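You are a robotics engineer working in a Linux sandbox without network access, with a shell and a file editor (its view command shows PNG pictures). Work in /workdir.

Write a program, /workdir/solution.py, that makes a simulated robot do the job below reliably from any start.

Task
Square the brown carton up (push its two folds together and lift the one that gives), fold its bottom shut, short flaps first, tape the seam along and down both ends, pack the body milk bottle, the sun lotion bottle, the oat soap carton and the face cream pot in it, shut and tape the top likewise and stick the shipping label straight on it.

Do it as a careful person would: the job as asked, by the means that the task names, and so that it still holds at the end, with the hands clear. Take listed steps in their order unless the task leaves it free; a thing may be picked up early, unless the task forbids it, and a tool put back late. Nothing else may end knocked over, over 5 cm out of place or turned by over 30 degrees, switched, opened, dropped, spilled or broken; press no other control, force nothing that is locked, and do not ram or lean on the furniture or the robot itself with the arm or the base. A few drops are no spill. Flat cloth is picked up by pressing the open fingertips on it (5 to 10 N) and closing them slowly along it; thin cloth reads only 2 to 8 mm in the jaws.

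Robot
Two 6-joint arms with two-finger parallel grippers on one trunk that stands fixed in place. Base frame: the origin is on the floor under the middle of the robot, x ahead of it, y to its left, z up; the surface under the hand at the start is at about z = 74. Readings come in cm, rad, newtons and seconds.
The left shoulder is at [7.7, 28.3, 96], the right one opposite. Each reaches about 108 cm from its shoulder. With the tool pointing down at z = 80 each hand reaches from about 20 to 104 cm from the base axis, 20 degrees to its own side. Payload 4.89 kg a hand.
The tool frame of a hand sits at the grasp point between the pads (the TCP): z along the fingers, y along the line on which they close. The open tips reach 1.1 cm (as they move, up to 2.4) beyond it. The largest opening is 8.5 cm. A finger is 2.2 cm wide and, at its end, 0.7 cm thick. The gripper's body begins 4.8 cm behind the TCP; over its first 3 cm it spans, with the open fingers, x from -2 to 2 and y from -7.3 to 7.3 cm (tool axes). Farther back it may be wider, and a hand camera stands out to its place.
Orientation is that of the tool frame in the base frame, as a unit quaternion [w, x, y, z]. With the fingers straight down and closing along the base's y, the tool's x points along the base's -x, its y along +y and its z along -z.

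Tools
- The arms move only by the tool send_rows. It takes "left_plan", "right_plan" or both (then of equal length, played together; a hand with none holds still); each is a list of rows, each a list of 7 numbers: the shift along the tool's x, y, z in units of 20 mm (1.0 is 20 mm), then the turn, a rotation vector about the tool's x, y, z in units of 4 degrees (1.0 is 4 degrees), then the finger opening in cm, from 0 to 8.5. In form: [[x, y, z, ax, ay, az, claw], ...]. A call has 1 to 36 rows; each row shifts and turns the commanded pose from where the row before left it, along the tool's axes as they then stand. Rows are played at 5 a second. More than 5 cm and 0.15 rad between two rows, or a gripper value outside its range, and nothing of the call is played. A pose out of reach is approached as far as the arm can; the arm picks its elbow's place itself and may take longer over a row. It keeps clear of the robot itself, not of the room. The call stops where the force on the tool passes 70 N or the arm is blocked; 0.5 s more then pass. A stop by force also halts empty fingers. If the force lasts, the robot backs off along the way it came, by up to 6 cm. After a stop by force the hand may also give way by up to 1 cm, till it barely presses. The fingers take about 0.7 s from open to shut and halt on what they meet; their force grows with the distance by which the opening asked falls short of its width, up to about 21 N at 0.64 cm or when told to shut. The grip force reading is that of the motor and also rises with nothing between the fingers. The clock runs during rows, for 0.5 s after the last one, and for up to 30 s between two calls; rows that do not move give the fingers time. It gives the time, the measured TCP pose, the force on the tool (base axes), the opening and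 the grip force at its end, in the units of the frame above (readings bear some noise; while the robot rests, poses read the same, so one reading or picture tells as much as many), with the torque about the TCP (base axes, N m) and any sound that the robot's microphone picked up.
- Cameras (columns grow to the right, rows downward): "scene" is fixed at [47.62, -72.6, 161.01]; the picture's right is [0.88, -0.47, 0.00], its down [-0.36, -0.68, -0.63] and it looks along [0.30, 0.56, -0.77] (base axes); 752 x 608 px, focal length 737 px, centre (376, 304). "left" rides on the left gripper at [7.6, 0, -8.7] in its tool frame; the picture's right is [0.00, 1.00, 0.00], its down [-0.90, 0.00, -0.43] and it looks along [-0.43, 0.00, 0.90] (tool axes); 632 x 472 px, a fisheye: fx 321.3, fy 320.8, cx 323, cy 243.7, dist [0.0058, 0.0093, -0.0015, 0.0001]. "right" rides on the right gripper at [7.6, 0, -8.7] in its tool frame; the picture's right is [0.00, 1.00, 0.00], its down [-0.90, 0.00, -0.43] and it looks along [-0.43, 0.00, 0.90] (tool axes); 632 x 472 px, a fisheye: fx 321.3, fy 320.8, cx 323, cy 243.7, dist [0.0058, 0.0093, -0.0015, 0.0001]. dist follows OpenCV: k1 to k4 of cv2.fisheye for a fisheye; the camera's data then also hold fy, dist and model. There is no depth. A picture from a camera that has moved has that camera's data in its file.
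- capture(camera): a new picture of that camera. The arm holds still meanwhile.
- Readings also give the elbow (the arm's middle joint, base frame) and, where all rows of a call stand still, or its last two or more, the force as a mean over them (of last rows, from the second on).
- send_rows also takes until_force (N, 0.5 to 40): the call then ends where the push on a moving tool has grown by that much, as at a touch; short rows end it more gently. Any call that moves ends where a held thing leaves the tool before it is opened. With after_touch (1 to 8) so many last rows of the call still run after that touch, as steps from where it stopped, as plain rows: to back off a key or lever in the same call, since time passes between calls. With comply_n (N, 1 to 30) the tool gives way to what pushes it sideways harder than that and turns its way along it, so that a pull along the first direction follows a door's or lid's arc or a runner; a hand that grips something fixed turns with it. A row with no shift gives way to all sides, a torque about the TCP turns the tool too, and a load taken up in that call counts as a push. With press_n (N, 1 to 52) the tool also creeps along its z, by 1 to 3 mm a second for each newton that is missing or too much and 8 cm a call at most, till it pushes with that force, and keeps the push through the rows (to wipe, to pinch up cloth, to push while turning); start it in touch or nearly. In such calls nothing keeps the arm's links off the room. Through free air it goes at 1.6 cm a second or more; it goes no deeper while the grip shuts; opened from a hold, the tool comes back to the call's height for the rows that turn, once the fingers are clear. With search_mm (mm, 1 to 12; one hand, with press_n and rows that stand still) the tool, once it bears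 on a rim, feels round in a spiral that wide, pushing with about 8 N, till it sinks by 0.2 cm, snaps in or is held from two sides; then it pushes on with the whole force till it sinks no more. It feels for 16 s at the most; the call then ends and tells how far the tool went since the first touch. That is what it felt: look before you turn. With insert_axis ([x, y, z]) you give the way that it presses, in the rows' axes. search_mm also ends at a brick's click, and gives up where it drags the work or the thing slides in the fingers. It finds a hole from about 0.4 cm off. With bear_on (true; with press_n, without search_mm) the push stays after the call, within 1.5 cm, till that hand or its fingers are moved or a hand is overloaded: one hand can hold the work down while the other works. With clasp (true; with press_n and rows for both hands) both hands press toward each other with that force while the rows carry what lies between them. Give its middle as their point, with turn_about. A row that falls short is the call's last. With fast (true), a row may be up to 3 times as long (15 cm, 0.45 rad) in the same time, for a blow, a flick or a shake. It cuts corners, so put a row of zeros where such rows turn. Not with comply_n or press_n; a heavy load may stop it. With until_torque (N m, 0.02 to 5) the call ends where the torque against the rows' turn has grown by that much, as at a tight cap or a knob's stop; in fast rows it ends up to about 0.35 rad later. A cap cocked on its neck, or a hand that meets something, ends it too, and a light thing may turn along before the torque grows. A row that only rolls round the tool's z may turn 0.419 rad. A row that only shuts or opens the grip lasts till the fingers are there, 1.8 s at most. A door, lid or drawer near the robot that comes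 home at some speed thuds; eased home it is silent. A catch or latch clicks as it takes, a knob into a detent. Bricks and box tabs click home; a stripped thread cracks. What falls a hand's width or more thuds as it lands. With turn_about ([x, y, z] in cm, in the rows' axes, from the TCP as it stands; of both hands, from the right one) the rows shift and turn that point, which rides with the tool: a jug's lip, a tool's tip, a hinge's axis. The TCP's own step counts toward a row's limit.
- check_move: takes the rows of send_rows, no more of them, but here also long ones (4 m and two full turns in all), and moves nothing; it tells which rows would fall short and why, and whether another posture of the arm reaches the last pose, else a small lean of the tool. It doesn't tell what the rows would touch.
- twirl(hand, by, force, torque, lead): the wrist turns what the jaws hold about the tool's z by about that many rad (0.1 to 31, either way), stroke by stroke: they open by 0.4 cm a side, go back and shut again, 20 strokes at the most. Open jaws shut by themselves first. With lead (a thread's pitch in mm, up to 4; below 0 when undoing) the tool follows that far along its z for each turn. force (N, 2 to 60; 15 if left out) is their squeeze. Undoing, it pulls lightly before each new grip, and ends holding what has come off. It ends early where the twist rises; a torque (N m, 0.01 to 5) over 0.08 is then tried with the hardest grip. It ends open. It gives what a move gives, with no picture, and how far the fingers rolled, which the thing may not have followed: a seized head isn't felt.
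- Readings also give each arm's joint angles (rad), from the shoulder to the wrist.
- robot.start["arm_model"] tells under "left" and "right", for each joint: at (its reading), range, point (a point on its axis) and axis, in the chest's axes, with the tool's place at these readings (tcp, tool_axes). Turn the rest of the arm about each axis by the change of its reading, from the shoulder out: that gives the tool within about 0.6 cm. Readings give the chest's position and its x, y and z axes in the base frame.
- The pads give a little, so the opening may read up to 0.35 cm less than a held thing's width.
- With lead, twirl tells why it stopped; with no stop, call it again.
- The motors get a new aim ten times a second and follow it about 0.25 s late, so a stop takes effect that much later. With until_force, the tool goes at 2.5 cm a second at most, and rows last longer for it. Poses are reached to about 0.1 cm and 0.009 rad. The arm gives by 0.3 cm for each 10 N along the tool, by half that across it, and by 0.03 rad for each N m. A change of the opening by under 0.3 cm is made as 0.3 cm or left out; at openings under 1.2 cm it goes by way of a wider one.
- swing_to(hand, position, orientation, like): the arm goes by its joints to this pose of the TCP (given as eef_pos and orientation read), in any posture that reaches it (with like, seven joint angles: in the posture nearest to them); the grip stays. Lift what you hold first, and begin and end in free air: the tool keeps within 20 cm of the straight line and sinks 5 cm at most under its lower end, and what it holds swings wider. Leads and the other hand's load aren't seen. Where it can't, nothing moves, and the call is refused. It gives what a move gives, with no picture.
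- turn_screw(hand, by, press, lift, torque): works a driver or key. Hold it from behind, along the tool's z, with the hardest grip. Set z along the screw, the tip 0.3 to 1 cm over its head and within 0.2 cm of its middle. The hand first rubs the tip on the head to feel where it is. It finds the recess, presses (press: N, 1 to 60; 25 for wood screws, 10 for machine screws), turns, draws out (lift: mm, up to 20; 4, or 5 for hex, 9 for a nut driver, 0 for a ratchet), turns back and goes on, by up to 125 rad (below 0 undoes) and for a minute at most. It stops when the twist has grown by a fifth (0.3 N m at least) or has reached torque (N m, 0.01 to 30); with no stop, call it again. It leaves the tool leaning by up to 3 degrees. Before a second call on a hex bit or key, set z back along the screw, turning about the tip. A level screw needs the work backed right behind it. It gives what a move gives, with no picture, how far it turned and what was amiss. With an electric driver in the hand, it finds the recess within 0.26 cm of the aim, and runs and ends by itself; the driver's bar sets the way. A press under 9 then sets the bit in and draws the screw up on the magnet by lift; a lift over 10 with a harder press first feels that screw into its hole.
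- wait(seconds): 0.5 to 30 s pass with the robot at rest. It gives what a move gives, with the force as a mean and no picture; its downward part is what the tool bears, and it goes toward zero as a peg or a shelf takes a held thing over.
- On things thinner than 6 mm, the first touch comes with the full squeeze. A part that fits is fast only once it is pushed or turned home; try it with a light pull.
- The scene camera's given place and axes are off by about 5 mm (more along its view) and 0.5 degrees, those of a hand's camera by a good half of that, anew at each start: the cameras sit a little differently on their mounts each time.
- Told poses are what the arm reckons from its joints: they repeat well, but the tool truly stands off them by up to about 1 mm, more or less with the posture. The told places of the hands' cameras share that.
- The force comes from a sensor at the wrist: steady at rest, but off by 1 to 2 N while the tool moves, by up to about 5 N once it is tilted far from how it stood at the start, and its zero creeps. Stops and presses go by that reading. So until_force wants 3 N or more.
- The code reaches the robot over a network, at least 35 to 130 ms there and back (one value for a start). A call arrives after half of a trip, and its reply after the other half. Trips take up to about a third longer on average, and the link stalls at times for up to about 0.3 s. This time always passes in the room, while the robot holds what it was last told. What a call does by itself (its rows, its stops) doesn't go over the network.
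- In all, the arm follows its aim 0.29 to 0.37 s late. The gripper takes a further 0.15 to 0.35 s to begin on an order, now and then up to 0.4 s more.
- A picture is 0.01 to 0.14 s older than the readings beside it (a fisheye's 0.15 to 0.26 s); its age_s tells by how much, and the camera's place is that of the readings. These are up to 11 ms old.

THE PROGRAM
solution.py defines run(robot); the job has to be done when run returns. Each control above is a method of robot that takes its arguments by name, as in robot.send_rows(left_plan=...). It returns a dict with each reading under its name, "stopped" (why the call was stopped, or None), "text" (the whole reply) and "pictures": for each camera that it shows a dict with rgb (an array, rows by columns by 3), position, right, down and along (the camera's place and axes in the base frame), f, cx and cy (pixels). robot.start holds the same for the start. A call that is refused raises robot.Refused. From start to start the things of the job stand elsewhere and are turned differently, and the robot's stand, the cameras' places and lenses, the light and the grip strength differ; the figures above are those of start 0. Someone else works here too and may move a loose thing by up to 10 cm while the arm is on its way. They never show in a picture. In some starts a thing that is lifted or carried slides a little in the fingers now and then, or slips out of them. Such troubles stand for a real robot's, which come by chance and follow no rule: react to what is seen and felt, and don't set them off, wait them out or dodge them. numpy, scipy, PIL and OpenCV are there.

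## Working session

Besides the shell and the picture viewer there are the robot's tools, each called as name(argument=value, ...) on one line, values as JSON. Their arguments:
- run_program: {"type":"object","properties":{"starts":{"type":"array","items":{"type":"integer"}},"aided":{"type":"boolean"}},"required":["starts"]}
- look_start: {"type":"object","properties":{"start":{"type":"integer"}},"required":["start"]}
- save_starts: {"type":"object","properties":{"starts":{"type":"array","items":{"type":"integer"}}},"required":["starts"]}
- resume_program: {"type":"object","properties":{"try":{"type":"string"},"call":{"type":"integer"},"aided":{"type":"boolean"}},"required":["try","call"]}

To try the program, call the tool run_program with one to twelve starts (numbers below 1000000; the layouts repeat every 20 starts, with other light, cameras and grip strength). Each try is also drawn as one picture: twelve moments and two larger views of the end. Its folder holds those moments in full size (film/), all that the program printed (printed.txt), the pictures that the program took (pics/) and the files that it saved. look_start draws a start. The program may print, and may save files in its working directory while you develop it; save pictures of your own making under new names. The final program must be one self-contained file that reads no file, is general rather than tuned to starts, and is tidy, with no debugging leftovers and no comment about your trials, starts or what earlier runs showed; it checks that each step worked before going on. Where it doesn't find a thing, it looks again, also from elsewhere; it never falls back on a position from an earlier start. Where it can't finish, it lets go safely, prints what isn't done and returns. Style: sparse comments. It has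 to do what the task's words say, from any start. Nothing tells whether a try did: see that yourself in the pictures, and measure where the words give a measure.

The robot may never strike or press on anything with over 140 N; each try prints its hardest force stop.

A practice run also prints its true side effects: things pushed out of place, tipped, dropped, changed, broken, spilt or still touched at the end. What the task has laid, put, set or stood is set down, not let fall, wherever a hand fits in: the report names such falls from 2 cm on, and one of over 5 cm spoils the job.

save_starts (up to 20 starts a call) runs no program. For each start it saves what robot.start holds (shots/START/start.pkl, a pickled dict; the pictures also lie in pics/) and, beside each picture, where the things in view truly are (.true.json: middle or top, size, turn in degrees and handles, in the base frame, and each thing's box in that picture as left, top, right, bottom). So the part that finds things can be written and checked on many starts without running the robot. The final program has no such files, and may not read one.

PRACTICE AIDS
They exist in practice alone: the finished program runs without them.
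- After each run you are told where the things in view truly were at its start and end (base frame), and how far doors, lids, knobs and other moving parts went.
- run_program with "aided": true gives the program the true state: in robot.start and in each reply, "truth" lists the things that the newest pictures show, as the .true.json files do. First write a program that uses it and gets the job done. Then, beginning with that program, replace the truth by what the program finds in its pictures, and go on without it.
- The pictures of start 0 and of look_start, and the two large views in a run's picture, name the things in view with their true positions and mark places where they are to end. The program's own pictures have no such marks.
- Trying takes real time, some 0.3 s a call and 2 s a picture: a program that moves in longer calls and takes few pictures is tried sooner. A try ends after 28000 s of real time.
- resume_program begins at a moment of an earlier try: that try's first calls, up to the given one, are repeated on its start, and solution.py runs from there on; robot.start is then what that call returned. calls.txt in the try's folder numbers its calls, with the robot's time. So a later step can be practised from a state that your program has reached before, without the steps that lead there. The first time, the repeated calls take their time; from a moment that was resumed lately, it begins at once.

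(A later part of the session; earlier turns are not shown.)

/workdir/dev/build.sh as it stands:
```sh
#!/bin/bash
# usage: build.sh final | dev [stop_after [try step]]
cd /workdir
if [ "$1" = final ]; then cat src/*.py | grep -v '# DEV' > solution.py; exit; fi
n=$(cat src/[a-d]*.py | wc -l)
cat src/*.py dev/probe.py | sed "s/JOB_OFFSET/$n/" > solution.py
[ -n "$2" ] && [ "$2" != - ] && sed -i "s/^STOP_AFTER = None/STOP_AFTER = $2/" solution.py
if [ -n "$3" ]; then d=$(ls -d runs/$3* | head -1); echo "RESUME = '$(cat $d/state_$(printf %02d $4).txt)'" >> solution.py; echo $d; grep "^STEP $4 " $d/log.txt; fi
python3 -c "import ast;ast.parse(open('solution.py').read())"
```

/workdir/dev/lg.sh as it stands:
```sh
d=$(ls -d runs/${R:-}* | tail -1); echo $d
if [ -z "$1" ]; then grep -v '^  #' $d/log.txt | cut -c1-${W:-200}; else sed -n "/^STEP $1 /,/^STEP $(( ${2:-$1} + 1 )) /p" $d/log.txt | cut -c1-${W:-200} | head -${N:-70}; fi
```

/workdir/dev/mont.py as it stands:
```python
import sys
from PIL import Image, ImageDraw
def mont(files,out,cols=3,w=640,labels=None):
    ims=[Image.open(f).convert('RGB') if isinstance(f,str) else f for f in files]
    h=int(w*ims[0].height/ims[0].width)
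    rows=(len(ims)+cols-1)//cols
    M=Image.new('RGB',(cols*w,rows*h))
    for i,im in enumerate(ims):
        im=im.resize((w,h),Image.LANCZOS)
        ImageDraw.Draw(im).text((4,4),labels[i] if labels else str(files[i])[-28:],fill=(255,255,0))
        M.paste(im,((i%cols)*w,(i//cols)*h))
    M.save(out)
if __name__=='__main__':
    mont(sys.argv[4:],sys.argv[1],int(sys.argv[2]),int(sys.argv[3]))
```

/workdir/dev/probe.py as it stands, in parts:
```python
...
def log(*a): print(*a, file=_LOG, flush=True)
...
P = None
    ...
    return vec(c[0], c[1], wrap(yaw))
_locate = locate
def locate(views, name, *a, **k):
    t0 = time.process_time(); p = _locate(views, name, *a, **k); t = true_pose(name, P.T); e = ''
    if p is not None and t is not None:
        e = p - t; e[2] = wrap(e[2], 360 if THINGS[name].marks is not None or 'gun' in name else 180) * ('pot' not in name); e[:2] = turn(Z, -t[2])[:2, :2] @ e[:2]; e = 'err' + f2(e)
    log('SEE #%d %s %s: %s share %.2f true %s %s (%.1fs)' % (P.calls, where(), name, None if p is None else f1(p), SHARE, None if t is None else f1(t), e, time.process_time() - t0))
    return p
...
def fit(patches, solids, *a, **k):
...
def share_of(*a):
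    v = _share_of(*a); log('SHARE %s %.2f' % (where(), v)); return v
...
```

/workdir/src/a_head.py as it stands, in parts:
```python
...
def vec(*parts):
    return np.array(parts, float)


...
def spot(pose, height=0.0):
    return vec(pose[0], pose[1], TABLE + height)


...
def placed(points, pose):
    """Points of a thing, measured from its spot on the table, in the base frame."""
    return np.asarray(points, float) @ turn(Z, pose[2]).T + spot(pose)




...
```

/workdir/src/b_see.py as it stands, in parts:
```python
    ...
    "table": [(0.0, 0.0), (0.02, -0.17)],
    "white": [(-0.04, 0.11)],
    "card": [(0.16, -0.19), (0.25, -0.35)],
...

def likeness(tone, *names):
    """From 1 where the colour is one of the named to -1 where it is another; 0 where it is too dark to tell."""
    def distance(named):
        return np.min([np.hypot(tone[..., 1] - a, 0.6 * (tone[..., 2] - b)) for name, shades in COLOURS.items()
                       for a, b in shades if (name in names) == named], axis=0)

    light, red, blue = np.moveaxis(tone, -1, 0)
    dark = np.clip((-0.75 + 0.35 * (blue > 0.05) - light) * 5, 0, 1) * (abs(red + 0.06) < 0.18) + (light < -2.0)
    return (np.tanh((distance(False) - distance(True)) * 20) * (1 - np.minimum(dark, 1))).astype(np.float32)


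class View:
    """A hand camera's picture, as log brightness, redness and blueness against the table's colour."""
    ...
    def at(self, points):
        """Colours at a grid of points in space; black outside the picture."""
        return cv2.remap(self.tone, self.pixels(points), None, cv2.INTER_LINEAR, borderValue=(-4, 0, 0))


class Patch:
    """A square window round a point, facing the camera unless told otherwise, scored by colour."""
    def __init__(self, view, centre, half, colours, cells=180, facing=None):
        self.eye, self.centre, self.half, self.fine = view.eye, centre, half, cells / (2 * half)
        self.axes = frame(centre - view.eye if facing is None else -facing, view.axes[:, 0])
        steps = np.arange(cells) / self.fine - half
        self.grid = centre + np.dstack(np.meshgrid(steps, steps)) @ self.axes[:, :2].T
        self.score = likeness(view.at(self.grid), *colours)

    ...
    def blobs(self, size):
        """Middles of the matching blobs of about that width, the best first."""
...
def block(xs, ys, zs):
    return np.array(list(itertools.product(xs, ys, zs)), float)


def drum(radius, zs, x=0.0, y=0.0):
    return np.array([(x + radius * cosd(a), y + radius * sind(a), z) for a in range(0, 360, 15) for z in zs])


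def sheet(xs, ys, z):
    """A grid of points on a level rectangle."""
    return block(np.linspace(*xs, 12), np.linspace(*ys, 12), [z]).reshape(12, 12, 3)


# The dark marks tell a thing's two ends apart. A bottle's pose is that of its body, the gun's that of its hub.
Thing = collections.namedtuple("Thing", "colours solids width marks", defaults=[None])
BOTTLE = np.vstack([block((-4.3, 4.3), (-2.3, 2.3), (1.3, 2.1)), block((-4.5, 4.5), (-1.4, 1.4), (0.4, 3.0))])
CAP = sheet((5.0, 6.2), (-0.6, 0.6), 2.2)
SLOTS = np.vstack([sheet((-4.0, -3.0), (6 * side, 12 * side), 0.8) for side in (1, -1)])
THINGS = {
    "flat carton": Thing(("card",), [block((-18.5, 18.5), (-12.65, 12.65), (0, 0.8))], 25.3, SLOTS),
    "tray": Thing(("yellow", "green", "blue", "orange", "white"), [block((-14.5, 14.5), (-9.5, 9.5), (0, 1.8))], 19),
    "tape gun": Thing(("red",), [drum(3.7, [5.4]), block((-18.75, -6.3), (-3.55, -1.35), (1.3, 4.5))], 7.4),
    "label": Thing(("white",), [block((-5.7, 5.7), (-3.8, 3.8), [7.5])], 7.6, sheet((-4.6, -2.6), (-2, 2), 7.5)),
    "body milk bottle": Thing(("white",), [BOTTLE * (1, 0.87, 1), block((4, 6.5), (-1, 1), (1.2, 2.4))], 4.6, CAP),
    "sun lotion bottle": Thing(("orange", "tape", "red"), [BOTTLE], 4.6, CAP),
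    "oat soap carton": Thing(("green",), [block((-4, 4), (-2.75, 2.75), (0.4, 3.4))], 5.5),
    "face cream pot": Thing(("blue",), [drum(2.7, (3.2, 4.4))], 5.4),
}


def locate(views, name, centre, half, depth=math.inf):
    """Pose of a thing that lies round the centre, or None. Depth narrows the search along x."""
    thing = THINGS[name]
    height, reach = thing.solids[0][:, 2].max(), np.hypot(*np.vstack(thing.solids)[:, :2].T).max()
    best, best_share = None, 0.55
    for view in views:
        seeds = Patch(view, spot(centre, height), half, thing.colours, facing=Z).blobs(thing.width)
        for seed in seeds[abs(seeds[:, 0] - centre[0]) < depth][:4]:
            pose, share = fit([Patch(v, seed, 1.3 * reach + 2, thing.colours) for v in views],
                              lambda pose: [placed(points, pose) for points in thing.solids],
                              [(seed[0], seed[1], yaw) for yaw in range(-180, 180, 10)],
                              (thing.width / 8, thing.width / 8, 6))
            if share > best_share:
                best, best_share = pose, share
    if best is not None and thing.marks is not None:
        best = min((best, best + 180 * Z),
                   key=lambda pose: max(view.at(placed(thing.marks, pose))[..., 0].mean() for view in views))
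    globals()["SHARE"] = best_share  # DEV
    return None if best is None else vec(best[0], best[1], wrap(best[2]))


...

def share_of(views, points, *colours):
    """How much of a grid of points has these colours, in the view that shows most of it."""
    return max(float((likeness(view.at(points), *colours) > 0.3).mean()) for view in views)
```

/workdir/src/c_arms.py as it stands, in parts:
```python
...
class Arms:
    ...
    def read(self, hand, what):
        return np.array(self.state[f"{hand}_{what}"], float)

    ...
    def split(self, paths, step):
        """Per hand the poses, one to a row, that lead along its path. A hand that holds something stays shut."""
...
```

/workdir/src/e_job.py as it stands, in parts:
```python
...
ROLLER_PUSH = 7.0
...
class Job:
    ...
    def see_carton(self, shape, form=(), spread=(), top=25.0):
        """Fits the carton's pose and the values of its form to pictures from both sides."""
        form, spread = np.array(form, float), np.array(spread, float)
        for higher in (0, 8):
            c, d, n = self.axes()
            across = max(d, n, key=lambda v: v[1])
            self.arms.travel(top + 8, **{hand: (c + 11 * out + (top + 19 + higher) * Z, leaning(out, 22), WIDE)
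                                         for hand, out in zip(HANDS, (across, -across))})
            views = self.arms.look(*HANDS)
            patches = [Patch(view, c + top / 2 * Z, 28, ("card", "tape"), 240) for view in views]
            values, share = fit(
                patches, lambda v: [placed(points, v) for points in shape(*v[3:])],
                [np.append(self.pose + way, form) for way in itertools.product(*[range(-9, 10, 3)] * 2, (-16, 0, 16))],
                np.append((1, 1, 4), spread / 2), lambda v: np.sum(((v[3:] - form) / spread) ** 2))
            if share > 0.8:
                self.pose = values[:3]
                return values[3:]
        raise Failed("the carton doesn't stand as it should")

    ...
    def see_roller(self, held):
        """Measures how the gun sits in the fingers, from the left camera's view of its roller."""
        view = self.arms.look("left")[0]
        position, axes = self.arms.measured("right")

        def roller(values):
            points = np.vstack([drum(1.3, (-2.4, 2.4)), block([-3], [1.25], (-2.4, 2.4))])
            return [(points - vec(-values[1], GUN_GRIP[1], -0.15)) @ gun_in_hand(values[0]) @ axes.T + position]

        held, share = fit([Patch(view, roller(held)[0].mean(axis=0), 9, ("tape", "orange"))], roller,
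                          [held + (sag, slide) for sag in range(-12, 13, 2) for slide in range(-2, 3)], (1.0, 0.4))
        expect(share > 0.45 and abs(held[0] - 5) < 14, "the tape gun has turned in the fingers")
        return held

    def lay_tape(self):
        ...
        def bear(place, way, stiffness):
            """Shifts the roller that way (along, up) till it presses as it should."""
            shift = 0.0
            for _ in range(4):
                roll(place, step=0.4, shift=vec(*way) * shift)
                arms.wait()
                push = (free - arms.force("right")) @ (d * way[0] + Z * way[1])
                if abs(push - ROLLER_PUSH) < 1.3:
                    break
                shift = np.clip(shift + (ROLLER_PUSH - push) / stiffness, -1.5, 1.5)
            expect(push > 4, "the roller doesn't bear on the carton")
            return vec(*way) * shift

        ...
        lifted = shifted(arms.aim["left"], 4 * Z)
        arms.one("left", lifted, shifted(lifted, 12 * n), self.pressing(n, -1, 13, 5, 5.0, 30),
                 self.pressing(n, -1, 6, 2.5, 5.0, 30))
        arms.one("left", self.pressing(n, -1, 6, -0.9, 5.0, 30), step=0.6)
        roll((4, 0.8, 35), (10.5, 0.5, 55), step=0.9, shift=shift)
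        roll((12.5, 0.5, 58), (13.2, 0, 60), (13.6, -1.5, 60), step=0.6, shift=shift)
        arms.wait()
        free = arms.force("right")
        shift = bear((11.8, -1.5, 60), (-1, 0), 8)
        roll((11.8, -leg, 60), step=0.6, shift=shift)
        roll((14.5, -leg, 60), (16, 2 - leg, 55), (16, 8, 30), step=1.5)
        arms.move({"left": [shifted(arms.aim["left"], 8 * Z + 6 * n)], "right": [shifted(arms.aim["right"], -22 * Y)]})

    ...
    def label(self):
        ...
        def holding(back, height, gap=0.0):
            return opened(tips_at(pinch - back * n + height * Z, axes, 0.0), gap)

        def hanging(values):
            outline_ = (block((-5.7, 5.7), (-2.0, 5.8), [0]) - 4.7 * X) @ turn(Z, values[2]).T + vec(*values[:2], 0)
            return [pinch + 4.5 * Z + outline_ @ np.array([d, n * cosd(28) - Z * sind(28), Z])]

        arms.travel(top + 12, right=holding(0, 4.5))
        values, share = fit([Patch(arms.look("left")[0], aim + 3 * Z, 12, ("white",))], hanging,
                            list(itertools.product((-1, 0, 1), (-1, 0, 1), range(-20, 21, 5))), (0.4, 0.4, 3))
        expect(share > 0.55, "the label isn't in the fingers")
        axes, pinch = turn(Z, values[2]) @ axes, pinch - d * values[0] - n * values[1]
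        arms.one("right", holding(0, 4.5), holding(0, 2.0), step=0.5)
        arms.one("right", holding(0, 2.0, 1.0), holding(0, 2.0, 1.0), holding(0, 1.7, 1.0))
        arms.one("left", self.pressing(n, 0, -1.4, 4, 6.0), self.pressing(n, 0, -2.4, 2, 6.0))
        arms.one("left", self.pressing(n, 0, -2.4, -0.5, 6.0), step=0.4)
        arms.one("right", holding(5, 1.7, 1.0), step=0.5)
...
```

```bash
cd /workdir; dev/lg.sh
```

```text
runs/035_start8
STEP 5 tape the bottom: call 78, 180 s
FIT #82 see_carton:130 (58.94 0.26 159.68 89.97 89.97 58.06 54.78) share 0.91 | C(56.2 -6.9 86.6)-20/90 mid(58.95 0.30 86.60) W89 Fb53 Bb53 Lb89 Rb89 (0.6s)
SEE #87 find:109 tape gun: (60.2 -28.8 -0.2) share 0.83 true None  (0.1s)
SEE #90 take_gun:363 tape gun: (60.6 -28.7 0.8) share 0.87 true (60.2 -28.8 0.0) err(0.40 0.12 0.78) (0.1s)
FIT #98 see_roller:388 (6.78 20.37) share 0.69 | C(56.2 -6.9 86.6)-20/90 mid(58.95 0.30 86.60) W89 Fb90 Bb90 Lb90 Rb90 (0.1s)
GUN true sag 7.6 grip (-20.44 3.38 -0.24)
FIT #101 see_roller:388 (6.70 20.34) share 0.69 | C(56.2 -6.9 86.6)-20/90 mid(58.95 0.30 86.60) W89 Fb90 Bb90 Lb90 Rb90 (0.0s)
GUN true sag 7.8 grip (-20.47 3.46 -0.27)
STOP #106 231s roll:406 of 14 rows: None heard rip, rip
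STOP #107 234s roll:406 of 10 rows: None heard rip
STOP #114 243s roll:406 of 10 rows: None heard rip, rip
STOP #115 245s lay_tape:432 of 23 rows: stopped in row 4 (left hand): the held thing left the tool; the commanded pose is now the measured one heard None
STOP #119 261s roll:406 of 30 rows: None heard rip, rip, rip, rip
STOP #122 267s roll:406 of 5 rows: None heard rip
STOP #130 277s roll:406 of 8 rows: None heard rip
STOP #131 281s roll:406 of 18 rows: None heard snap
STOP #132 283s lay_tape:442 of 8 rows: stopped in row 4 (left hand): the held thing left the tool; the commanded pose is now the measured one heard None
FIT #142 see_carton:130 (59.29 0.51 160.03 90.08 90.20 90.05 89.93) share 0.93 | C(56.7 -6.7 86.6)-19/90 mid(59.30 0.55 86.60) W89 Fb90 Bb90 Lb90 Rb90 Bt2 (0.5s)
SHARE is_taped:453 1.00
SHARE is_taped:453 1.00
SHARE is_taped:453 1.00
SHARE is_taped:453 1.00
SHARE is_taped:453 1.00
SHARE is_taped:453 1.00
SHARE is_taped:453 1.00
SHARE is_taped:453 1.00
STEP 6 tip the carton on its end: call 146, 310 s
FIT #150 see_carton:130 (59.27 0.49 159.76 90.08 90.20 90.06 89.93) share 0.93 | C(56.7 -6.7 86.6)-19/90 mid(59.30 0.55 86.60) W89 Fb90 Bb90 Lb90 Rb90 Bt2 (0.4s)
STEP 7 set it upright: call 157, 334 s
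FIT #161 see_carton:130 (61.19 0.03 161.59) share 0.91 | C(58.3 -7.3 85.3)69/89 mid(61.05 -0.10 85.35) W89 Fb90 Bb90 Rb90 (0.1s)
STEP 8 spread the top flaps: call 168, 357 s
FIT #172 see_carton:130 (61.12 -0.02 158.77 1.42 0.98 3.06 3.14) share 0.95 | C(58.5 -7.2 79.2)159/90 mid(61.15 0.00 79.20) W89 Fb90 Bb90 Lb90 (0.3s)
FIT #181 see_carton:130 (61.25 0.18 158.71 0.22 1.34 -61.19 -63.47) share 0.95 | C(58.5 -7.0 79.2)159/90 mid(61.20 0.20 79.20) W89 Fb90 Bb90 Ft-60 Bt-62 (0.3s)
STEP 9 pack the body milk bottle: call 181, 380 s
SEE #184 find:109 body milk bottle: (69.7 43.7 53.2) share 0.69 true (69.6 43.6 55.0) err(0.15 0.05 -1.76) (0.1s)
SEE #187 take:488 body milk bottle: (68.1 41.3 -123.8) share 0.74 true (69.6 43.6 55.0) err(-2.70 -0.05 -178.81) (0.0s)
SEE #190 take:488 body milk bottle: None share 0.55 true (69.6 43.6 55.0)  (0.1s)
SEE #193 find:109 body milk bottle: (69.5 43.6 55.2) share 0.81 true (69.6 43.6 55.0) err(-0.03 0.14 0.19) (0.1s)
SEE #196 take:488 body milk bottle: (68.6 42.2 -123.6) share 0.71 true (69.6 43.6 55.0) err(-1.75 0.01 -178.62) (0.1s)
SEE #199 take:488 body milk bottle: None share 0.55 true (69.6 43.6 55.0)  (0.1s)
SEE #202 find:109 body milk bottle: (69.6 43.7 55.0) share 0.80 true (69.6 43.6 55.0) err(0.06 0.08 -0.02) (0.1s)
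SEE #215 pack:525 body milk bottle: None share 0.55 true (57.7 -0.3 69.0)  (0.1s)
FAILED #215 pack:526: I don't see the body milk bottle in the carton
SEE #222 find:109 body milk bottle: None share 0.55 true (57.7 -0.3 69.0)  (0.0s)
SEE #226 search:97 body milk bottle: (57.5 -0.6 68.1) share 0.75 true (57.7 -0.3 69.0) err(-0.30 0.17 -0.94) (0.6s)
SEE #229 find:109 body milk bottle: (57.5 -0.7 -110.6) share 0.61 true (57.7 -0.3 69.0) err(-0.45 0.07 -179.64) (0.1s)
SEE #232 take:488 body milk bottle: None share 0.55 true (57.7 -0.3 69.0)  (0.0s)
SEE #235 find:109 body milk bottle: None share 0.55 true (57.7 -0.3 69.0)  (0.1s)
SEE #239 search:97 body milk bottle: (57.4 -0.7 68.1) share 0.76 true (57.7 -0.3 69.0) err(-0.43 0.15 -0.88) (0.6s)
SEE #242 find:109 body milk bottle: None share 0.55 true (57.7 -0.3 69.0)  (0.0s)
SEE #246 search:97 body milk bottle: (57.4 -0.7 66.6) share 0.76 true (57.7 -0.3 69.0) err(-0.45 0.21 -2.38) (0.5s)
SEE #253 find:109 body milk bottle: None share 0.55 true (57.7 -0.3 69.0)  (0.0s)
SEE #257 search:97 body milk bottle: (57.4 -0.6 68.0) share 0.75 true (57.7 -0.3 69.0) err(-0.31 0.20 -1.01) (0.4s)
SEE #260 find:109 body milk bottle: (57.9 0.5 71.7) share 0.55 true (57.7 -0.3 69.0) err(0.87 0.20 2.72) (0.0s)
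SEE #263 take:488 body milk bottle: None share 0.55 true (57.7 -0.3 69.0)  (0.0s)
SEE #266 find:109 body milk bottle: None share 0.55 true (57.7 -0.3 69.0)  (0.0s)
SEE #270 search:97 body milk bottle: (57.4 -0.7 67.7) share 0.76 true (57.7 -0.3 69.0) err(-0.46 0.17 -1.34) (0.5s)
SEE #273 find:109 body milk bottle: None share 0.55 true (57.7 -0.3 69.0)  (0.0s)
SEE #277 search:97 body milk bottle: (57.5 -0.6 68.7) share 0.76 true (57.7 -0.3 69.0) err(-0.34 0.14 -0.35) (0.5s)
SEE #284 find:109 body milk bottle: (57.8 0.3 -112.4) share 0.60 true (57.7 -0.3 69.0) err(0.60 0.13 178.57) (0.1s)
SEE #287 take:488 body milk bottle: None share 0.55 true (57.7 -0.3 69.0)  (0.1s)
SEE #290 find:109 body milk bottle: (57.4 -0.8 -109.8) share 0.62 true (57.7 -0.3 69.0) err(-0.55 0.12 -178.84) (0.1s)
SEE #293 take:488 body milk bottle: None share 0.55 true (57.7 -0.3 69.0)  (0.1s)
SEE #296 find:109 body milk bottle: (57.4 -0.9 -110.8) share 0.63 true (57.7 -0.3 69.0) err(-0.64 0.15 -179.77) (0.1s)
SEE #299 take:488 body milk bottle: None share 0.55 true (57.7 -0.3 69.0)  (0.1s)
SEE #302 find:109 body milk bottle: None share 0.55 true (57.7 -0.3 69.0)  (0.0s)
SEE #306 search:97 body milk bottle: (57.5 -0.7 67.6) share 0.77 true (57.7 -0.3 69.0) err(-0.44 0.13 -1.36) (0.4s)
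SEE #309 find:109 body milk bottle: (57.6 -0.7 -110.4) share 0.63 true (57.7 -0.3 69.0) err(-0.39 0.05 -179.44) (0.0s)
SEE #312 take:488 body milk bottle: None share 0.55 true (57.7 -0.3 69.0)  (0.0s)
SEE #315 find:109 body milk bottle: (57.7 0.7 67.9) share 0.60 true (57.7 -0.3 69.0) err(0.97 0.41 -1.15) (0.0s)
SEE #328 pack:525 body milk bottle: None share 0.55 true (57.1 -0.9 70.0)  (0.1s)
FAILED #328 pack:526: I don't see the body milk bottle in the carton
END call 332, 622 s
```

```bash
cd /workdir; d=runs/035_start8; ls $d/pics/*.png | sed 's/.*\///' | tr '\n' ' '; python3 dev/mont.py view/a.png 3 560 $(ls $d/pics/*_left.png | sed -n '4,5p;10,12p;16,18p;20p'); dev/lg.sh 5 | sed -n 22,70p | cut -c1-130
```

```text
106_left.png 107_right.png 113_right.png 116_right.png 126_left.png 129_left.png 175_left.png 176_right.png 179_left.png 180_right.png 184_left.png 185_right.png 196_left.png 197_right.png 208_left.png 209_right.png 218_left.png 219_right.png 222_left.png 225_left.png 228_left.png 232_left.png 235_left.png 238_left.png 241_left.png 255_left.png 263_left.png 266_left.png 267_right.png 270_left.png 274_left.png 277_left.png 280_left.png 281_right.png 284_left.png 287_left.png 288_right.png 296_left.png 299_left.png 300_right.png 303_left.png 307_left.png 310_left.png 313_left.png 314_right.png 317_left.png 320_left.png 321_right.png 329_left.png 332_left.png 335_left.png 338_left.png 341_left.png 344_left.png 347_left.png 351_left.png 352_right.png 355_left.png 358_left.png 361_left.png 375_left.png GUN true sag 7.6 grip (-20.44 3.38 -0.24)
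  #99 219s lay_tape:400 r(76.0 -5.9 114.1) F(1.2 0.4 -4.0) g2.2 C(56.2 -6.9 86.6)-20/90 mid(58.95 0.30 86.60) W89 Fb90 Bb90 Lb90 R
  #100 220s see_roller:381 wait l(50.9 3.3 93.6) F(-0.1 1.5 16.3) g7.2 r(76.0 -5.9 114.1) F(1.1 0.5 -4.1) g2.2 C(56.2 -6.9 86.6)-2
FIT #101 see_roller:388 (6.70 20.34) share 0.69 | C(56.2 -6.9 86.6)-20/90 mid(58.95 0.30 86.60) W89 Fb90 Bb90 Lb90 Rb90 (0.0s)
GUN true sag 7.8 grip (-20.47 3.46 -0.27)
  #102 222s roll:406 r(76.0 -5.9 106.1) F(0.8 0.3 -4.4) g2.2 C(56.2 -6.9 86.6)-20/90 mid(58.95 0.30 86.60) W89 Fb90 Bb90 Lb90 Rb90
  #103 224s lay_tape:422 wait l(50.9 3.3 93.6) F(-0.1 1.4 16.2) g7.2 r(76.0 -5.9 106.1) F(0.7 0.3 -4.3) g2.2 C(56.2 -6.9 86.6)-20/
  #104 226s roll:406 r(72.9 -4.7 106.2) F(7.0 -2.1 -4.3) g2.2 C(56.2 -6.9 86.6)-20/90 mid(58.95 0.30 86.60) W89 Fb90 Bb90 Lb90 Rb9
  #105 227s bear:413 wait l(50.9 3.3 93.6) F(-0.6 1.6 16.4) g7.2 r(72.9 -4.7 106.2) F(7.1 -2.0 -4.3) g2.2 C(56.2 -6.9 86.6)-20/90 
STOP #106 231s roll:406 of 14 rows: None heard rip, rip
  #106 231s roll:406 r(68.8 -3.2 112.1) F(7.0 -1.9 -5.4) g2.2 C(56.2 -6.8 86.7)-20/90 mid(58.90 0.35 86.70) W89 Fb90 Bb90 Lb90 Rb9
STOP #107 234s roll:406 of 10 rows: None heard rip
  #107 234s roll:406 r(67.3 -2.7 113.5) F(3.5 -0.8 -2.1) g2.2 C(56.2 -6.9 86.6)-20/90 mid(58.95 0.30 86.60) W89 Fb90 Bb90 Lb90 Rb9
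  #108 235s roll:406 r(66.3 -2.3 113.7) F(3.6 -0.7 6.1) g2.2 C(56.2 -6.9 86.6)-20/90 mid(58.95 0.30 86.60) W89 Fb90 Bb90 Lb90 Rb90
  #109 236s bear:413 wait l(50.9 3.3 93.7) F(-1.2 1.3 17.2) g7.1 r(66.3 -2.3 113.7) F(3.7 -0.6 6.2) g2.2 C(56.2 -6.9 86.6)-20/90 m
  #110 237s roll:406 r(66.3 -2.3 113.7) F(2.6 0.0 5.4) g2.2 C(56.2 -6.9 86.6)-20/90 mid(58.95 0.30 86.60) W89 Fb90 Bb90 Lb90 Rb90 
  #111 238s bear:413 wait l(50.9 3.3 93.7) F(-1.1 1.3 17.2) g7.1 r(66.3 -2.3 113.7) F(2.4 0.0 5.2) g2.2 C(56.2 -6.9 86.6)-20/90 mi
  #112 239s roll:406 r(66.2 -2.3 113.7) F(2.2 -0.3 2.7) g2.2 C(56.2 -6.9 86.6)-20/90 mid(58.95 0.30 86.60) W89 Fb90 Bb90 Lb90 Rb90
  #113 240s bear:413 wait l(50.9 3.3 93.7) F(-1.2 1.3 17.2) g7.1 r(66.2 -2.3 113.7) F(2.0 0.0 2.9) g2.2 C(56.2 -6.9 86.6)-20/90 mi
STOP #114 243s roll:406 of 10 rows: None heard rip, rip
  #114 243s roll:406 r(59.4 0.2 113.4) F(1.8 -0.3 3.0) g2.2 C(56.2 -6.9 86.6)-20/90 mid(58.95 0.30 86.60) W89 Fb90 Bb90 Lb90 Rb90 
STOP #115 245s lay_tape:432 of 23 rows: stopped in row 4 (left hand): the held thing left the tool; the commanded pose is now the 
  #116 246s lay_tape:432 wait  C(56.2 -6.8 86.6)-20/90 mid(58.95 0.35 86.60) W89 Fb90 Bb90 Lb90 Rb90 
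  #117 251s lay_tape:432 l(62.3 6.5 96.7) F(-0.2 0.4 0.4) g5.0 C(56.2 -6.8 86.6)-20/90 mid(58.95 0.35 86.60) W89 Fb90 Bb90 Lb90 Rb
  #118 254s lay_tape:434 l(62.4 6.5 94.2) F(-1.3 1.6 20.7) g5.0 C(56.2 -6.8 86.6)-20/90 mid(58.95 0.40 86.60) W89 Fb90 Bb90 Lb90 R
STOP #119 261s roll:406 of 30 rows: None heard rip, rip, rip, rip
  #119 261s roll:406 r(35.6 9.1 107.1) F(1.5 -1.1 -0.4) g2.2 C(56.2 -6.8 86.6)-20/90 mid(58.95 0.40 86.60) W89 Fb90 Bb90 Lb90 Rb90
  #120 264s roll:406 r(31.6 10.6 103.5) F(1.5 -0.1 -4.1) g2.2 C(56.2 -6.8 86.6)-20/90 mid(58.95 0.40 86.60) W89 Fb90 Bb90 Lb90 Rb9
  #121 265s lay_tape:437 wait l(62.4 6.5 94.2) F(-1.2 0.9 20.2) g5.0 r(31.6 10.6 103.5) F(1.4 -0.1 -4.3) g2.2 C(56.2 -6.8 86.6)-20
STOP #122 267s roll:406 of 5 rows: None heard rip
  #122 267s roll:406 r(32.9 10.0 103.3) F(-7.7 3.3 -3.5) g2.2 C(56.6 -6.9 86.7)-19/90 mid(59.25 0.30 86.65) W89 Fb90 Bb90 Lb90 Rb9
  #123 268s bear:413 wait l(62.5 6.5 94.2) F(2.6 -1.2 18.8) g5.1 r(32.9 10.0 103.3) F(-7.3 3.1 -3.6) g2.2 C(56.6 -6.9 86.6)-19/90 
  #124 269s roll:406 r(32.8 10.2 103.2) F(-3.2 1.4 -5.5) g2.2 C(56.6 -6.9 86.6)-19/90 mid(59.25 0.30 86.60) W89 Fb90 Bb90 Lb90 Rb9
  #125 270s bear:413 wait l(62.5 6.5 94.2) F(2.3 -0.9 18.9) g5.1 r(32.8 10.2 103.2) F(-3.3 1.4 -5.1) g2.2 C(56.6 -6.9 86.6)-19/90 
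  #126 271s roll:406 r(32.9 10.0 103.4) F(-6.9 3.4 -3.6) g2.2 C(56.6 -6.9 86.6)-19/90 mid(59.25 0.30 86.60) W89 Fb90 Bb90 Lb90 Rb9
  #127 272s bear:413 wait l(62.5 6.5 94.2) F(2.6 -0.9 18.7) g5.1 r(32.9 10.0 103.4) F(-7.0 3.3 -3.7) g2.2 C(56.6 -6.9 86.6)-19/90 
  #128 273s roll:406 r(32.8 10.2 103.2) F(-3.4 1.4 -5.5) g2.2 C(56.6 -6.9 86.6)-19/90 mid(59.25 0.30 86.60) W89 Fb90 Bb90 Lb90 Rb9
  #129 274s bear:413 wait l(62.5 6.5 94.2) F(2.3 -0.7 18.9) g5.1 r(32.8 10.2 103.2) F(-3.2 1.4 -5.2) g2.2 C(56.6 -6.9 86.6)-19/90 
STOP #130 277s roll:406 of 8 rows: None heard rip
  #130 277s roll:406 r(33.0 10.1 98.8) F(-7.6 2.7 -3.5) g2.2 C(56.7 -6.9 86.6)-19/90 mid(59.30 0.30 86.60) W89 Fb90 Bb90 Lb90 Rb90
STOP #131 281s roll:406 of 18 rows: None heard snap
  #131 281s roll:406 r(37.3 8.5 119.0) F(1.1 -0.1 -4.8) g2.2 C(56.7 -6.9 86.6)-19/90 mid(59.30 0.30 86.60) W89 Fb90 Bb90 Lb90 Rb90
STOP #132 283s lay_tape:442 of 8 rows: stopped in row 4 (left hand): the held thing left the tool; the commanded pose is now the m
  #133 284s lay_tape:442 wait r(37.3 -1.2 119.0) F(0.6 0.2 -4.8) g2.2 C(56.7 -6.7 86.6)-19/90 mid(59.30 0.55 86.60) W89 Fb90 Bb90 
  #134 286s lay_tape:442 l(64.3 12.1 101.3) F(-0.7 -0.1 -0.7) g5.0 r(37.2 -13.5 119.2) F(0.9 0.1 -4.7) g2.2 C(56.7 -6.7 86.6)-19/9
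  #135 291s put_back:78 r(50.4 -31.2 81.9) F(0.1 -0.5 -4.8) g2.2 C(56.7 -6.7 86.6)-19/90 mid(59.30 0.55 86.60) W89 Fb90 Bb90 Lb90 
  #136 294s put_back:79 r(50.4 -31.2 76.8) F(-0.2 -1.4 0.6) g2.2 C(56.7 -6.7 86.6)-19/90 mid(59.30 0.55 86.60) W89 Fb90 Bb90 Lb90 
  #137 297s put_back:80 r(50.4 -31.2 76.8) F(0.2 -0.7 -0.8) g5.0 C(56.7 -6.7 86.6)-19/90 mid(59.30 0.55 86.60) W89 Fb90 Bb90 Lb90 
  #138 299s put_back:81 r(50.4 -31.1 86.9) F(0.2 -0.6 -1.0) g5.0 C(56.7 -6.7 86.6)-19/90 mid(59.30 0.55 86.60) W89 Fb90 Bb90 Lb90 
```

View /workdir/view/a.png

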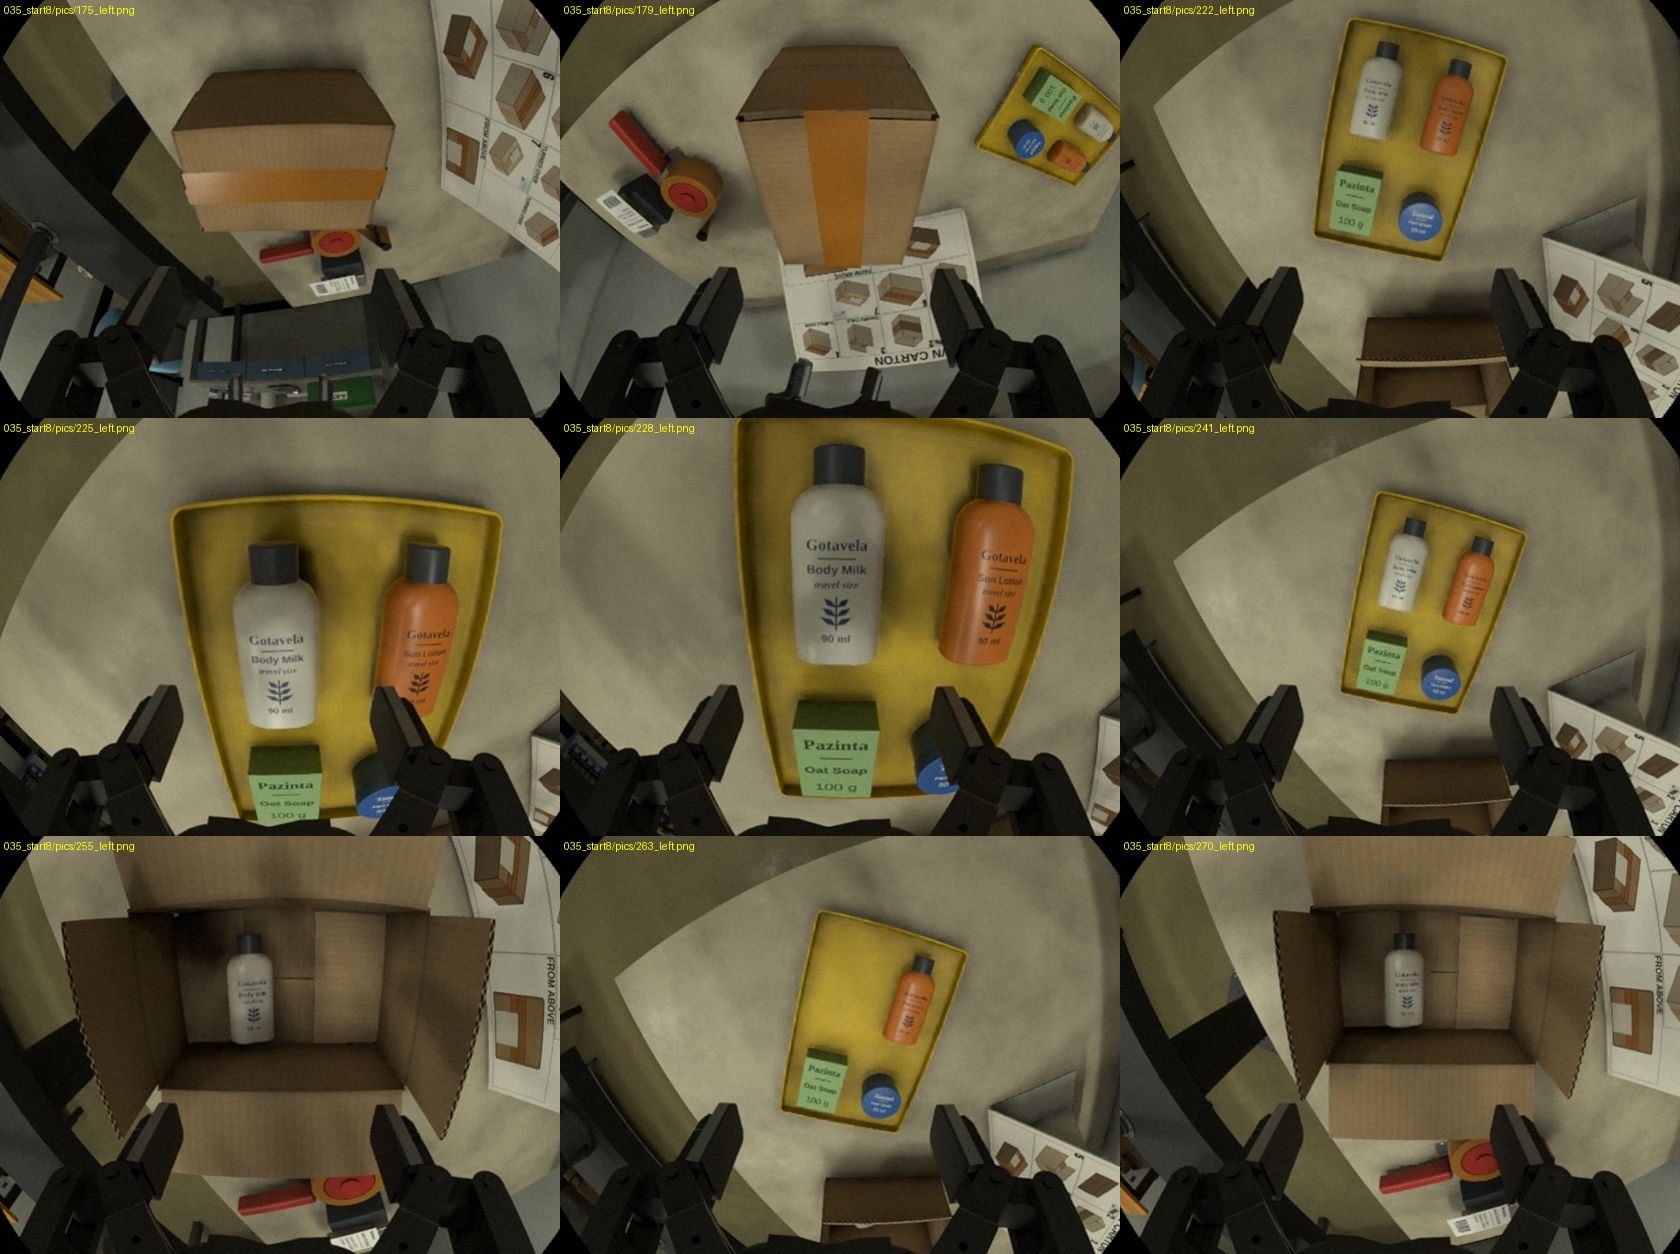

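```bash
cd /workdir; cat > dev/vw.py <<'E'
import sys, pickle, time, json, base64, glob; sys.path.insert(0,'/workdir/dev')
for f in ('a_head','b_see','c_arms'): exec(open('/workdir/src/%s.py'%f).read())
np.set_printoptions(precision=2, suppress=True, linewidth=200)
CT=np.column_stack([[0,1,0],[-0.903,0,-0.43],[-0.43,0,0.903]])
def state(run,step=None):
    d=glob.glob('/workdir/runs/%s*'%run)[0]; fs=sorted(glob.glob(d+'/state_*.txt'))
    return d,pickle.loads(base64.b64decode(open(fs[-1] if step is None else d+'/state_%02d.txt'%step).read()))
def picture(f):
    j=json.load(open(f[:-3]+'json')); j['rgb']=cv2.imread(f)[...,::-1].copy(); return j
def load(run,name):
    d,(j,a,c)=state(run); h=name.split('_')[1]; p=picture('%s/pics/%s.png'%(d,name))
    R=np.column_stack([p[k] for k in ('right','down','along')])@CT.T
    return View(p,R@a['mount'][h],a['white'][h])
def score_img(v,*c): return np.clip(128+120*likeness(v.tone,*c),0,255).astype(np.uint8)
E
cat runs/035_start8/pics/228_left.json | head -c 700; python3 - <<'E'
exec(open('/workdir/dev/vw.py').read())
k=632/560
for name,pts in {'225_left':{'milk':(275,610-418),'milk2':(250,690-418),'cap':(273,565-418),'table':(400,470-418),'tshadow':(300,480-418),'tray':(340,700-418),'finger':(150,720-418)},'228_left':{'milk':(838-560,510-418),'milk2':(805-560,620-418),'cap':(838-560,465-418),'sun':(1000-560,520-418),'soap':(835-560,720-418),'soapt':(835-560,765-418)},'255_left':{'milk':(250,965-836),'milk2':(240,1020-836),'cap':(250,942-836),'floor':(210,990-836),'floor2':(280,1010-836)},'222_left':{'milk':(1380-1120,70),'cap':(1388-1120,48),'board':(1640-1120,300),'bshadow':(1600-1120,220)}}.items():
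    v=load('035',name); print(name,{n:np.round(v.tone[int(y*k)-2:int(y*k)+3,int(x*k)-2:int(x*k)+3].mean((0,1)),2).tolist() for n,(x,y) in pts.items()})
E
```

```text
{"position": [71.53, 46.36, 90.28], "right": [0.8319, -0.555, -0.002], "down": [-0.4996, -0.7505, 0.4327], "along": [-0.2416, -0.3589, -0.9016], "f": 321.3, "cx": 323.0, "cy": 243.7, "fy": 320.8, "dist": [0.0058, 0.0093, -0.0015, 0.0001], "model": "fisheye", "age_s": 0.205}225_left {'milk': [-0.1599999964237213, -0.019999999552965164, 0.05999999865889549], 'milk2': [0.09000000357627869, -0.019999999552965164, 0.07000000029802322], 'cap': [-1.1299999952316284, -0.09000000357627869, 0.15000000596046448], 'table': [-0.27000001072883606, 0.019999999552965164, 0.0], 'tshadow': [-0.4399999976158142, 0.009999999776482582, -0.019999999552965164], 'tray': [0.029999999329447746, 0.10999999940395355, -0.9100000262260437], 'finger': [-1.1200000047683716, 0.0, -0.019999999552965164]}
228_left {'milk': [-0.10999999940395355, -0.019999999552965164, 0.05000000074505806], 'milk2': [-0.1899999976158142, -0.019999999552965164, 0.05000000074505806], 'cap': [-1.149999976158142, -0.07999999821186066, 0.15000000596046448], 'sun': [-0.5199999809265137, 0.5099999904632568, -0.699999988079071], 'soap': [-1.0199999809265137, -0.14000000059604645, -0.8799999952316284], 'soapt': [0.07999999821186066, -0.23000000417232513, -0.20000000298023224]}
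255_left {'milk': [-0.10999999940395355, -0.009999999776482582, 0.05999999865889549], 'milk2': [-0.23000000417232513, -0.029999999329447746, 0.05999999865889549], 'cap': [-1.0700000524520874, -0.07000000029802322, 0.18000000715255737], 'floor': [-0.9900000095367432, 0.11999999731779099, -0.15000000596046448], 'floor2': [-1.1699999570846558, 0.15000000596046448, -0.17000000178813934]}
222_left {'milk': [-0.029999999329447746, -0.019999999552965164, 0.07000000029802322], 'cap': [-1.0499999523162842, -0.07999999821186066, 0.1599999964237213], 'board': [-0.15000000596046448, 0.009999999776482582, 0.029999999329447746], 'bshadow': [-0.5099999904632568, -0.029999999329447746, 0.05000000074505806]}
```

```bash
cd /workdir; python3 - <<'E'
s=open('src/b_see.py').read()
s=s.replace('''    "white": [(-0.04, 0.11)],''','''    "white": [(-0.04, 0.11), (-0.025, 0.07)],''')
s=s.replace('''Thing = collections.namedtuple("Thing", "colours solids width marks", defaults=[None])''','''Thing = collections.namedtuple("Thing", "looks solids width marks", defaults=[None])''')
old=s[s.index("THINGS = {"):s.index("    if best is not None and thing.marks is not None:")]
new='''THINGS = {
    "flat carton": Thing(["card"], [block((-18.5, 18.5), (-12.65, 12.65), (0, 0.8))], 25.3, SLOTS),
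    "tray": Thing(["yellow green blue orange white"], [block((-14.5, 14.5), (-9.5, 9.5), (0, 1.8))], 19),
    "tape gun": Thing(["red"], [drum(3.7, [5.4]), block((-18.75, -6.3), (-3.55, -1.35), (1.3, 4.5))], 7.4),
    "label": Thing(["white"], [block((-5.7, 5.7), (-3.8, 3.8), [7.5])], 7.6, sheet((-4.6, -2.6), (-2, 2), 7.5)),
    "body milk bottle": Thing(["white table", "white"], [BOTTLE], 4.6, CAP),
    "sun lotion bottle": Thing(["orange tape red"], [BOTTLE], 4.6, CAP),
    "oat soap carton": Thing(["green"], [block((-4, 4), (-2.75, 2.75), (0.4, 3.4))], 5.5),
    "face cream pot": Thing(["blue"], [drum(2.7, (3.2, 4.4))], 5.4),
}


def locate(views, name, centre, half, depth=math.inf):
    """Pose of a thing that lies round the centre, or None. Depth narrows the search along x."""
    thing = THINGS[name]
    height, reach = thing.solids[0][:, 2].max(), np.hypot(*np.vstack(thing.solids)[:, :2].T).max()
    best, best_share = None, 0.55
    for view, colours in itertools.product(views, thing.looks):
        seeds = Patch(view, spot(centre, height), half, colours, facing=Z).blobs(thing.width)
        for seed in seeds[abs(seeds[:, 0] - centre[0]) < depth][:4]:
            pose, share = fit([Patch(v, seed, 1.3 * reach + 2, colours) for v in views],
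                              lambda pose: [placed(points, pose) for points in thing.solids],
                              [(seed[0], seed[1], yaw) for yaw in range(-180, 180, 10)],
                              (thing.width / 8, thing.width / 8, 6))
            if share > best_share:
                best, best_share = pose, share
'''
s=s.replace(old,new)
s=s.replace("def likeness(tone, *names):","def likeness(tone, names):").replace("if (name in names) == named]","if (name in names.split()) == named]")
s=s.replace("likeness(view.at(self.grid), *colours)","likeness(view.at(self.grid), colours)").replace("def share_of(views, points, *colours):","def share_of(views, points, colours):").replace("likeness(view.at(points), *colours)","likeness(view.at(points), colours)")
open('src/b_see.py','w').write(s)
s=open('src/e_job.py').read()
s=s.replace('("card", "tape")','"card tape"').replace('("tape", "orange")','"tape orange"').replace('"tape", "orange")','"tape orange")').replace('("white",)','"white"')
s=s.replace("if abs(push - ROLLER_PUSH) < 1.3:","if -1.3 < push - ROLLER_PUSH < 2.8:").replace("(-1, 0), 8)","(-1, 0), 14)")
open('src/e_job.py','w').write(s)
s=open('dev/probe.py').read()
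s=s.replace("    log('SEE #","    SEES.append((name, a, k, [(v.lens['position'], v.eye - v.lens['position'], v.white) for v in views], t, P.T)); pickle.dump(SEES, open('sees.pkl', 'wb'))\n    log('SEE #").replace("_locate = locate","_locate = locate; SEES = []")
open('dev/probe.py','w').write(s)
E
sed -i 's/likeness(v.tone,\*c)/likeness(v.tone,c)/; s/def score_img(v,\*c)/def score_img(v,c)/' dev/vw.py
python3 - <<'E'
exec(open('/workdir/dev/vw.py').read())
for n,t in [(222,(69.6,43.6,55)),(225,(69.6,43.6,55)),(228,(69.6,43.6,55)),(232,(69.6,43.6,55)),(235,(69.6,43.6,55)),(238,(69.6,43.6,55)),(255,(57.7,-.3,69)),(270,(57.7,-.3,69)),(274,(57.7,-.3,69)),(277,(57.7,-.3,69))]:
    v=load('035','%d_left'%n); p=locate([v],'body milk bottle',vec(*t)+(2,3,0),14); print(n,None if p is None else p-t,'%.2f'%SHARE, [(k[:3],np.round(locate([v],k,vec(69,36,0),17),1),round(SHARE,2)) for k in ('sun lotion bottle','oat soap carton','face cream pot')] if n in(222,232) else '')
E
tail -12 dev/v5.py; python3 dev/v5.py
```

```text
222 [-0.01 -0.03  0.07] 0.96 [('sun', array([76.5, 38.8, 54.6]), np.float64(0.91)), ('oat', array([  62.2,   32.9, -125.6]), np.float64(0.92)), ('fac', array([  69.2,   28.4, -166.1]), np.float64(0.75))]
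225 [-0.06 -0.26  0.32] 0.93 
228 [ 0.09 -0.08  0.11] 0.94 
232 [-0.09 -0.01 -0.1 ] 0.97 [('sun', array([76.4, 38.7, 55. ]), np.float64(0.85)), ('oat', array([  62. ,   32.9, -124.6]), np.float64(0.84)), ('fac', array([  69. ,   28.5, -159.3]), np.float64(0.81))]
235 [-0.08 -0.27  0.26] 0.93 
238 [ 0.08 -0.07  0.7 ] 0.94 
255 [  -0.01   -0.02 -181.14] 0.96 
270 [  -0.     -0.03 -180.55] 0.98 
274 [   0.09   -0.16 -180.26] 0.90 
277 [   0.02   -0.02 -179.65] 0.96 
    for n in THINGS:
        t=true_pose(n,T)
        if t is None: continue
        vs=list(V.values()) if n=='flat carton' else [V['right']] if n in('tape gun','label') else [V['left']]
        tr=true_pose('tray',T); p=locate(vs,n,vec(68,0 if n=='flat carton' else -30 if n in('tape gun','label') else 35),35) if n in ('flat carton','tape gun','label','tray') else locate(vs,n,t if tr is None else tr,17)
        if p is None: print(s,n,'none'); continue
        d=p-t; d[2]=wrap(d[2],360 if THINGS[n].marks is not None or 'gun' in n else 180)*('pot' not in n); d[:2]=turn(Z,-t[2])[:2,:2]@d[:2]
        if abs(d[:2]).max()>1 or abs(d[2])>5: print(s,n,d,SHARE)
        else: R.setdefault(n,[]).append([*d,SHARE])
  for n,v in R.items():
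    v=np.array(v); print(n,len(v),'med',np.median(v,0),'sd',v.std(0),v[:,3].min())
  print(E)
10 sun lotion bottle [  0.62  -0.24 179.85] 0.8672842036232479
flat carton 19 med [0.26 0.01 0.   0.94] sd [0.16 0.16 0.56 0.02] 0.8915944112493823
tray 18 med [ 0.01 -0.05  0.07  0.88] sd [0.16 0.14 0.46 0.01] 0.8587023981922055
tape gun 19 med [0.29 0.21 0.44 0.82] sd [0.15 0.19 1.35 0.07] 0.5880855397148677
label 20 med [-0.07 -0.01  0.3   0.89] sd [0.18 0.19 0.57 0.01] 0.8631222259342337
body milk bottle 20 med [ 0.02  0.08 -0.13  0.93] sd [0.25 0.11 0.61 0.03] 0.8458300447250724
sun lotion bottle 19 med [0.06 0.02 0.16 0.92] sd [0.13 0.08 0.53 0.03] 0.8780435251023486
oat soap carton 20 med [-0.07  0.06 -0.42  0.89] sd [0.26 0.16 2.34 0.04] 0.7502444375551475
face cream pot 20 med [ 0.13 -0.01  0.    0.83] sd [0.36 0.26 0.   0.06] 0.5585875348582573
[51.5, 41.75, 36.75, 46.5, 41.25, 41.5, 46.75, 41.5, 36.25, 41.5, 56.25, 46.5, 51.5, 46.75, 41.5, 46.5, 41.5, 46.5, 36.25, 36.5]
```

```bash
cd /workdir; dev/build.sh dev - 035 9
```

```text
runs/035_start8
STEP 9 pack the body milk bottle: call 181, 380 s
```

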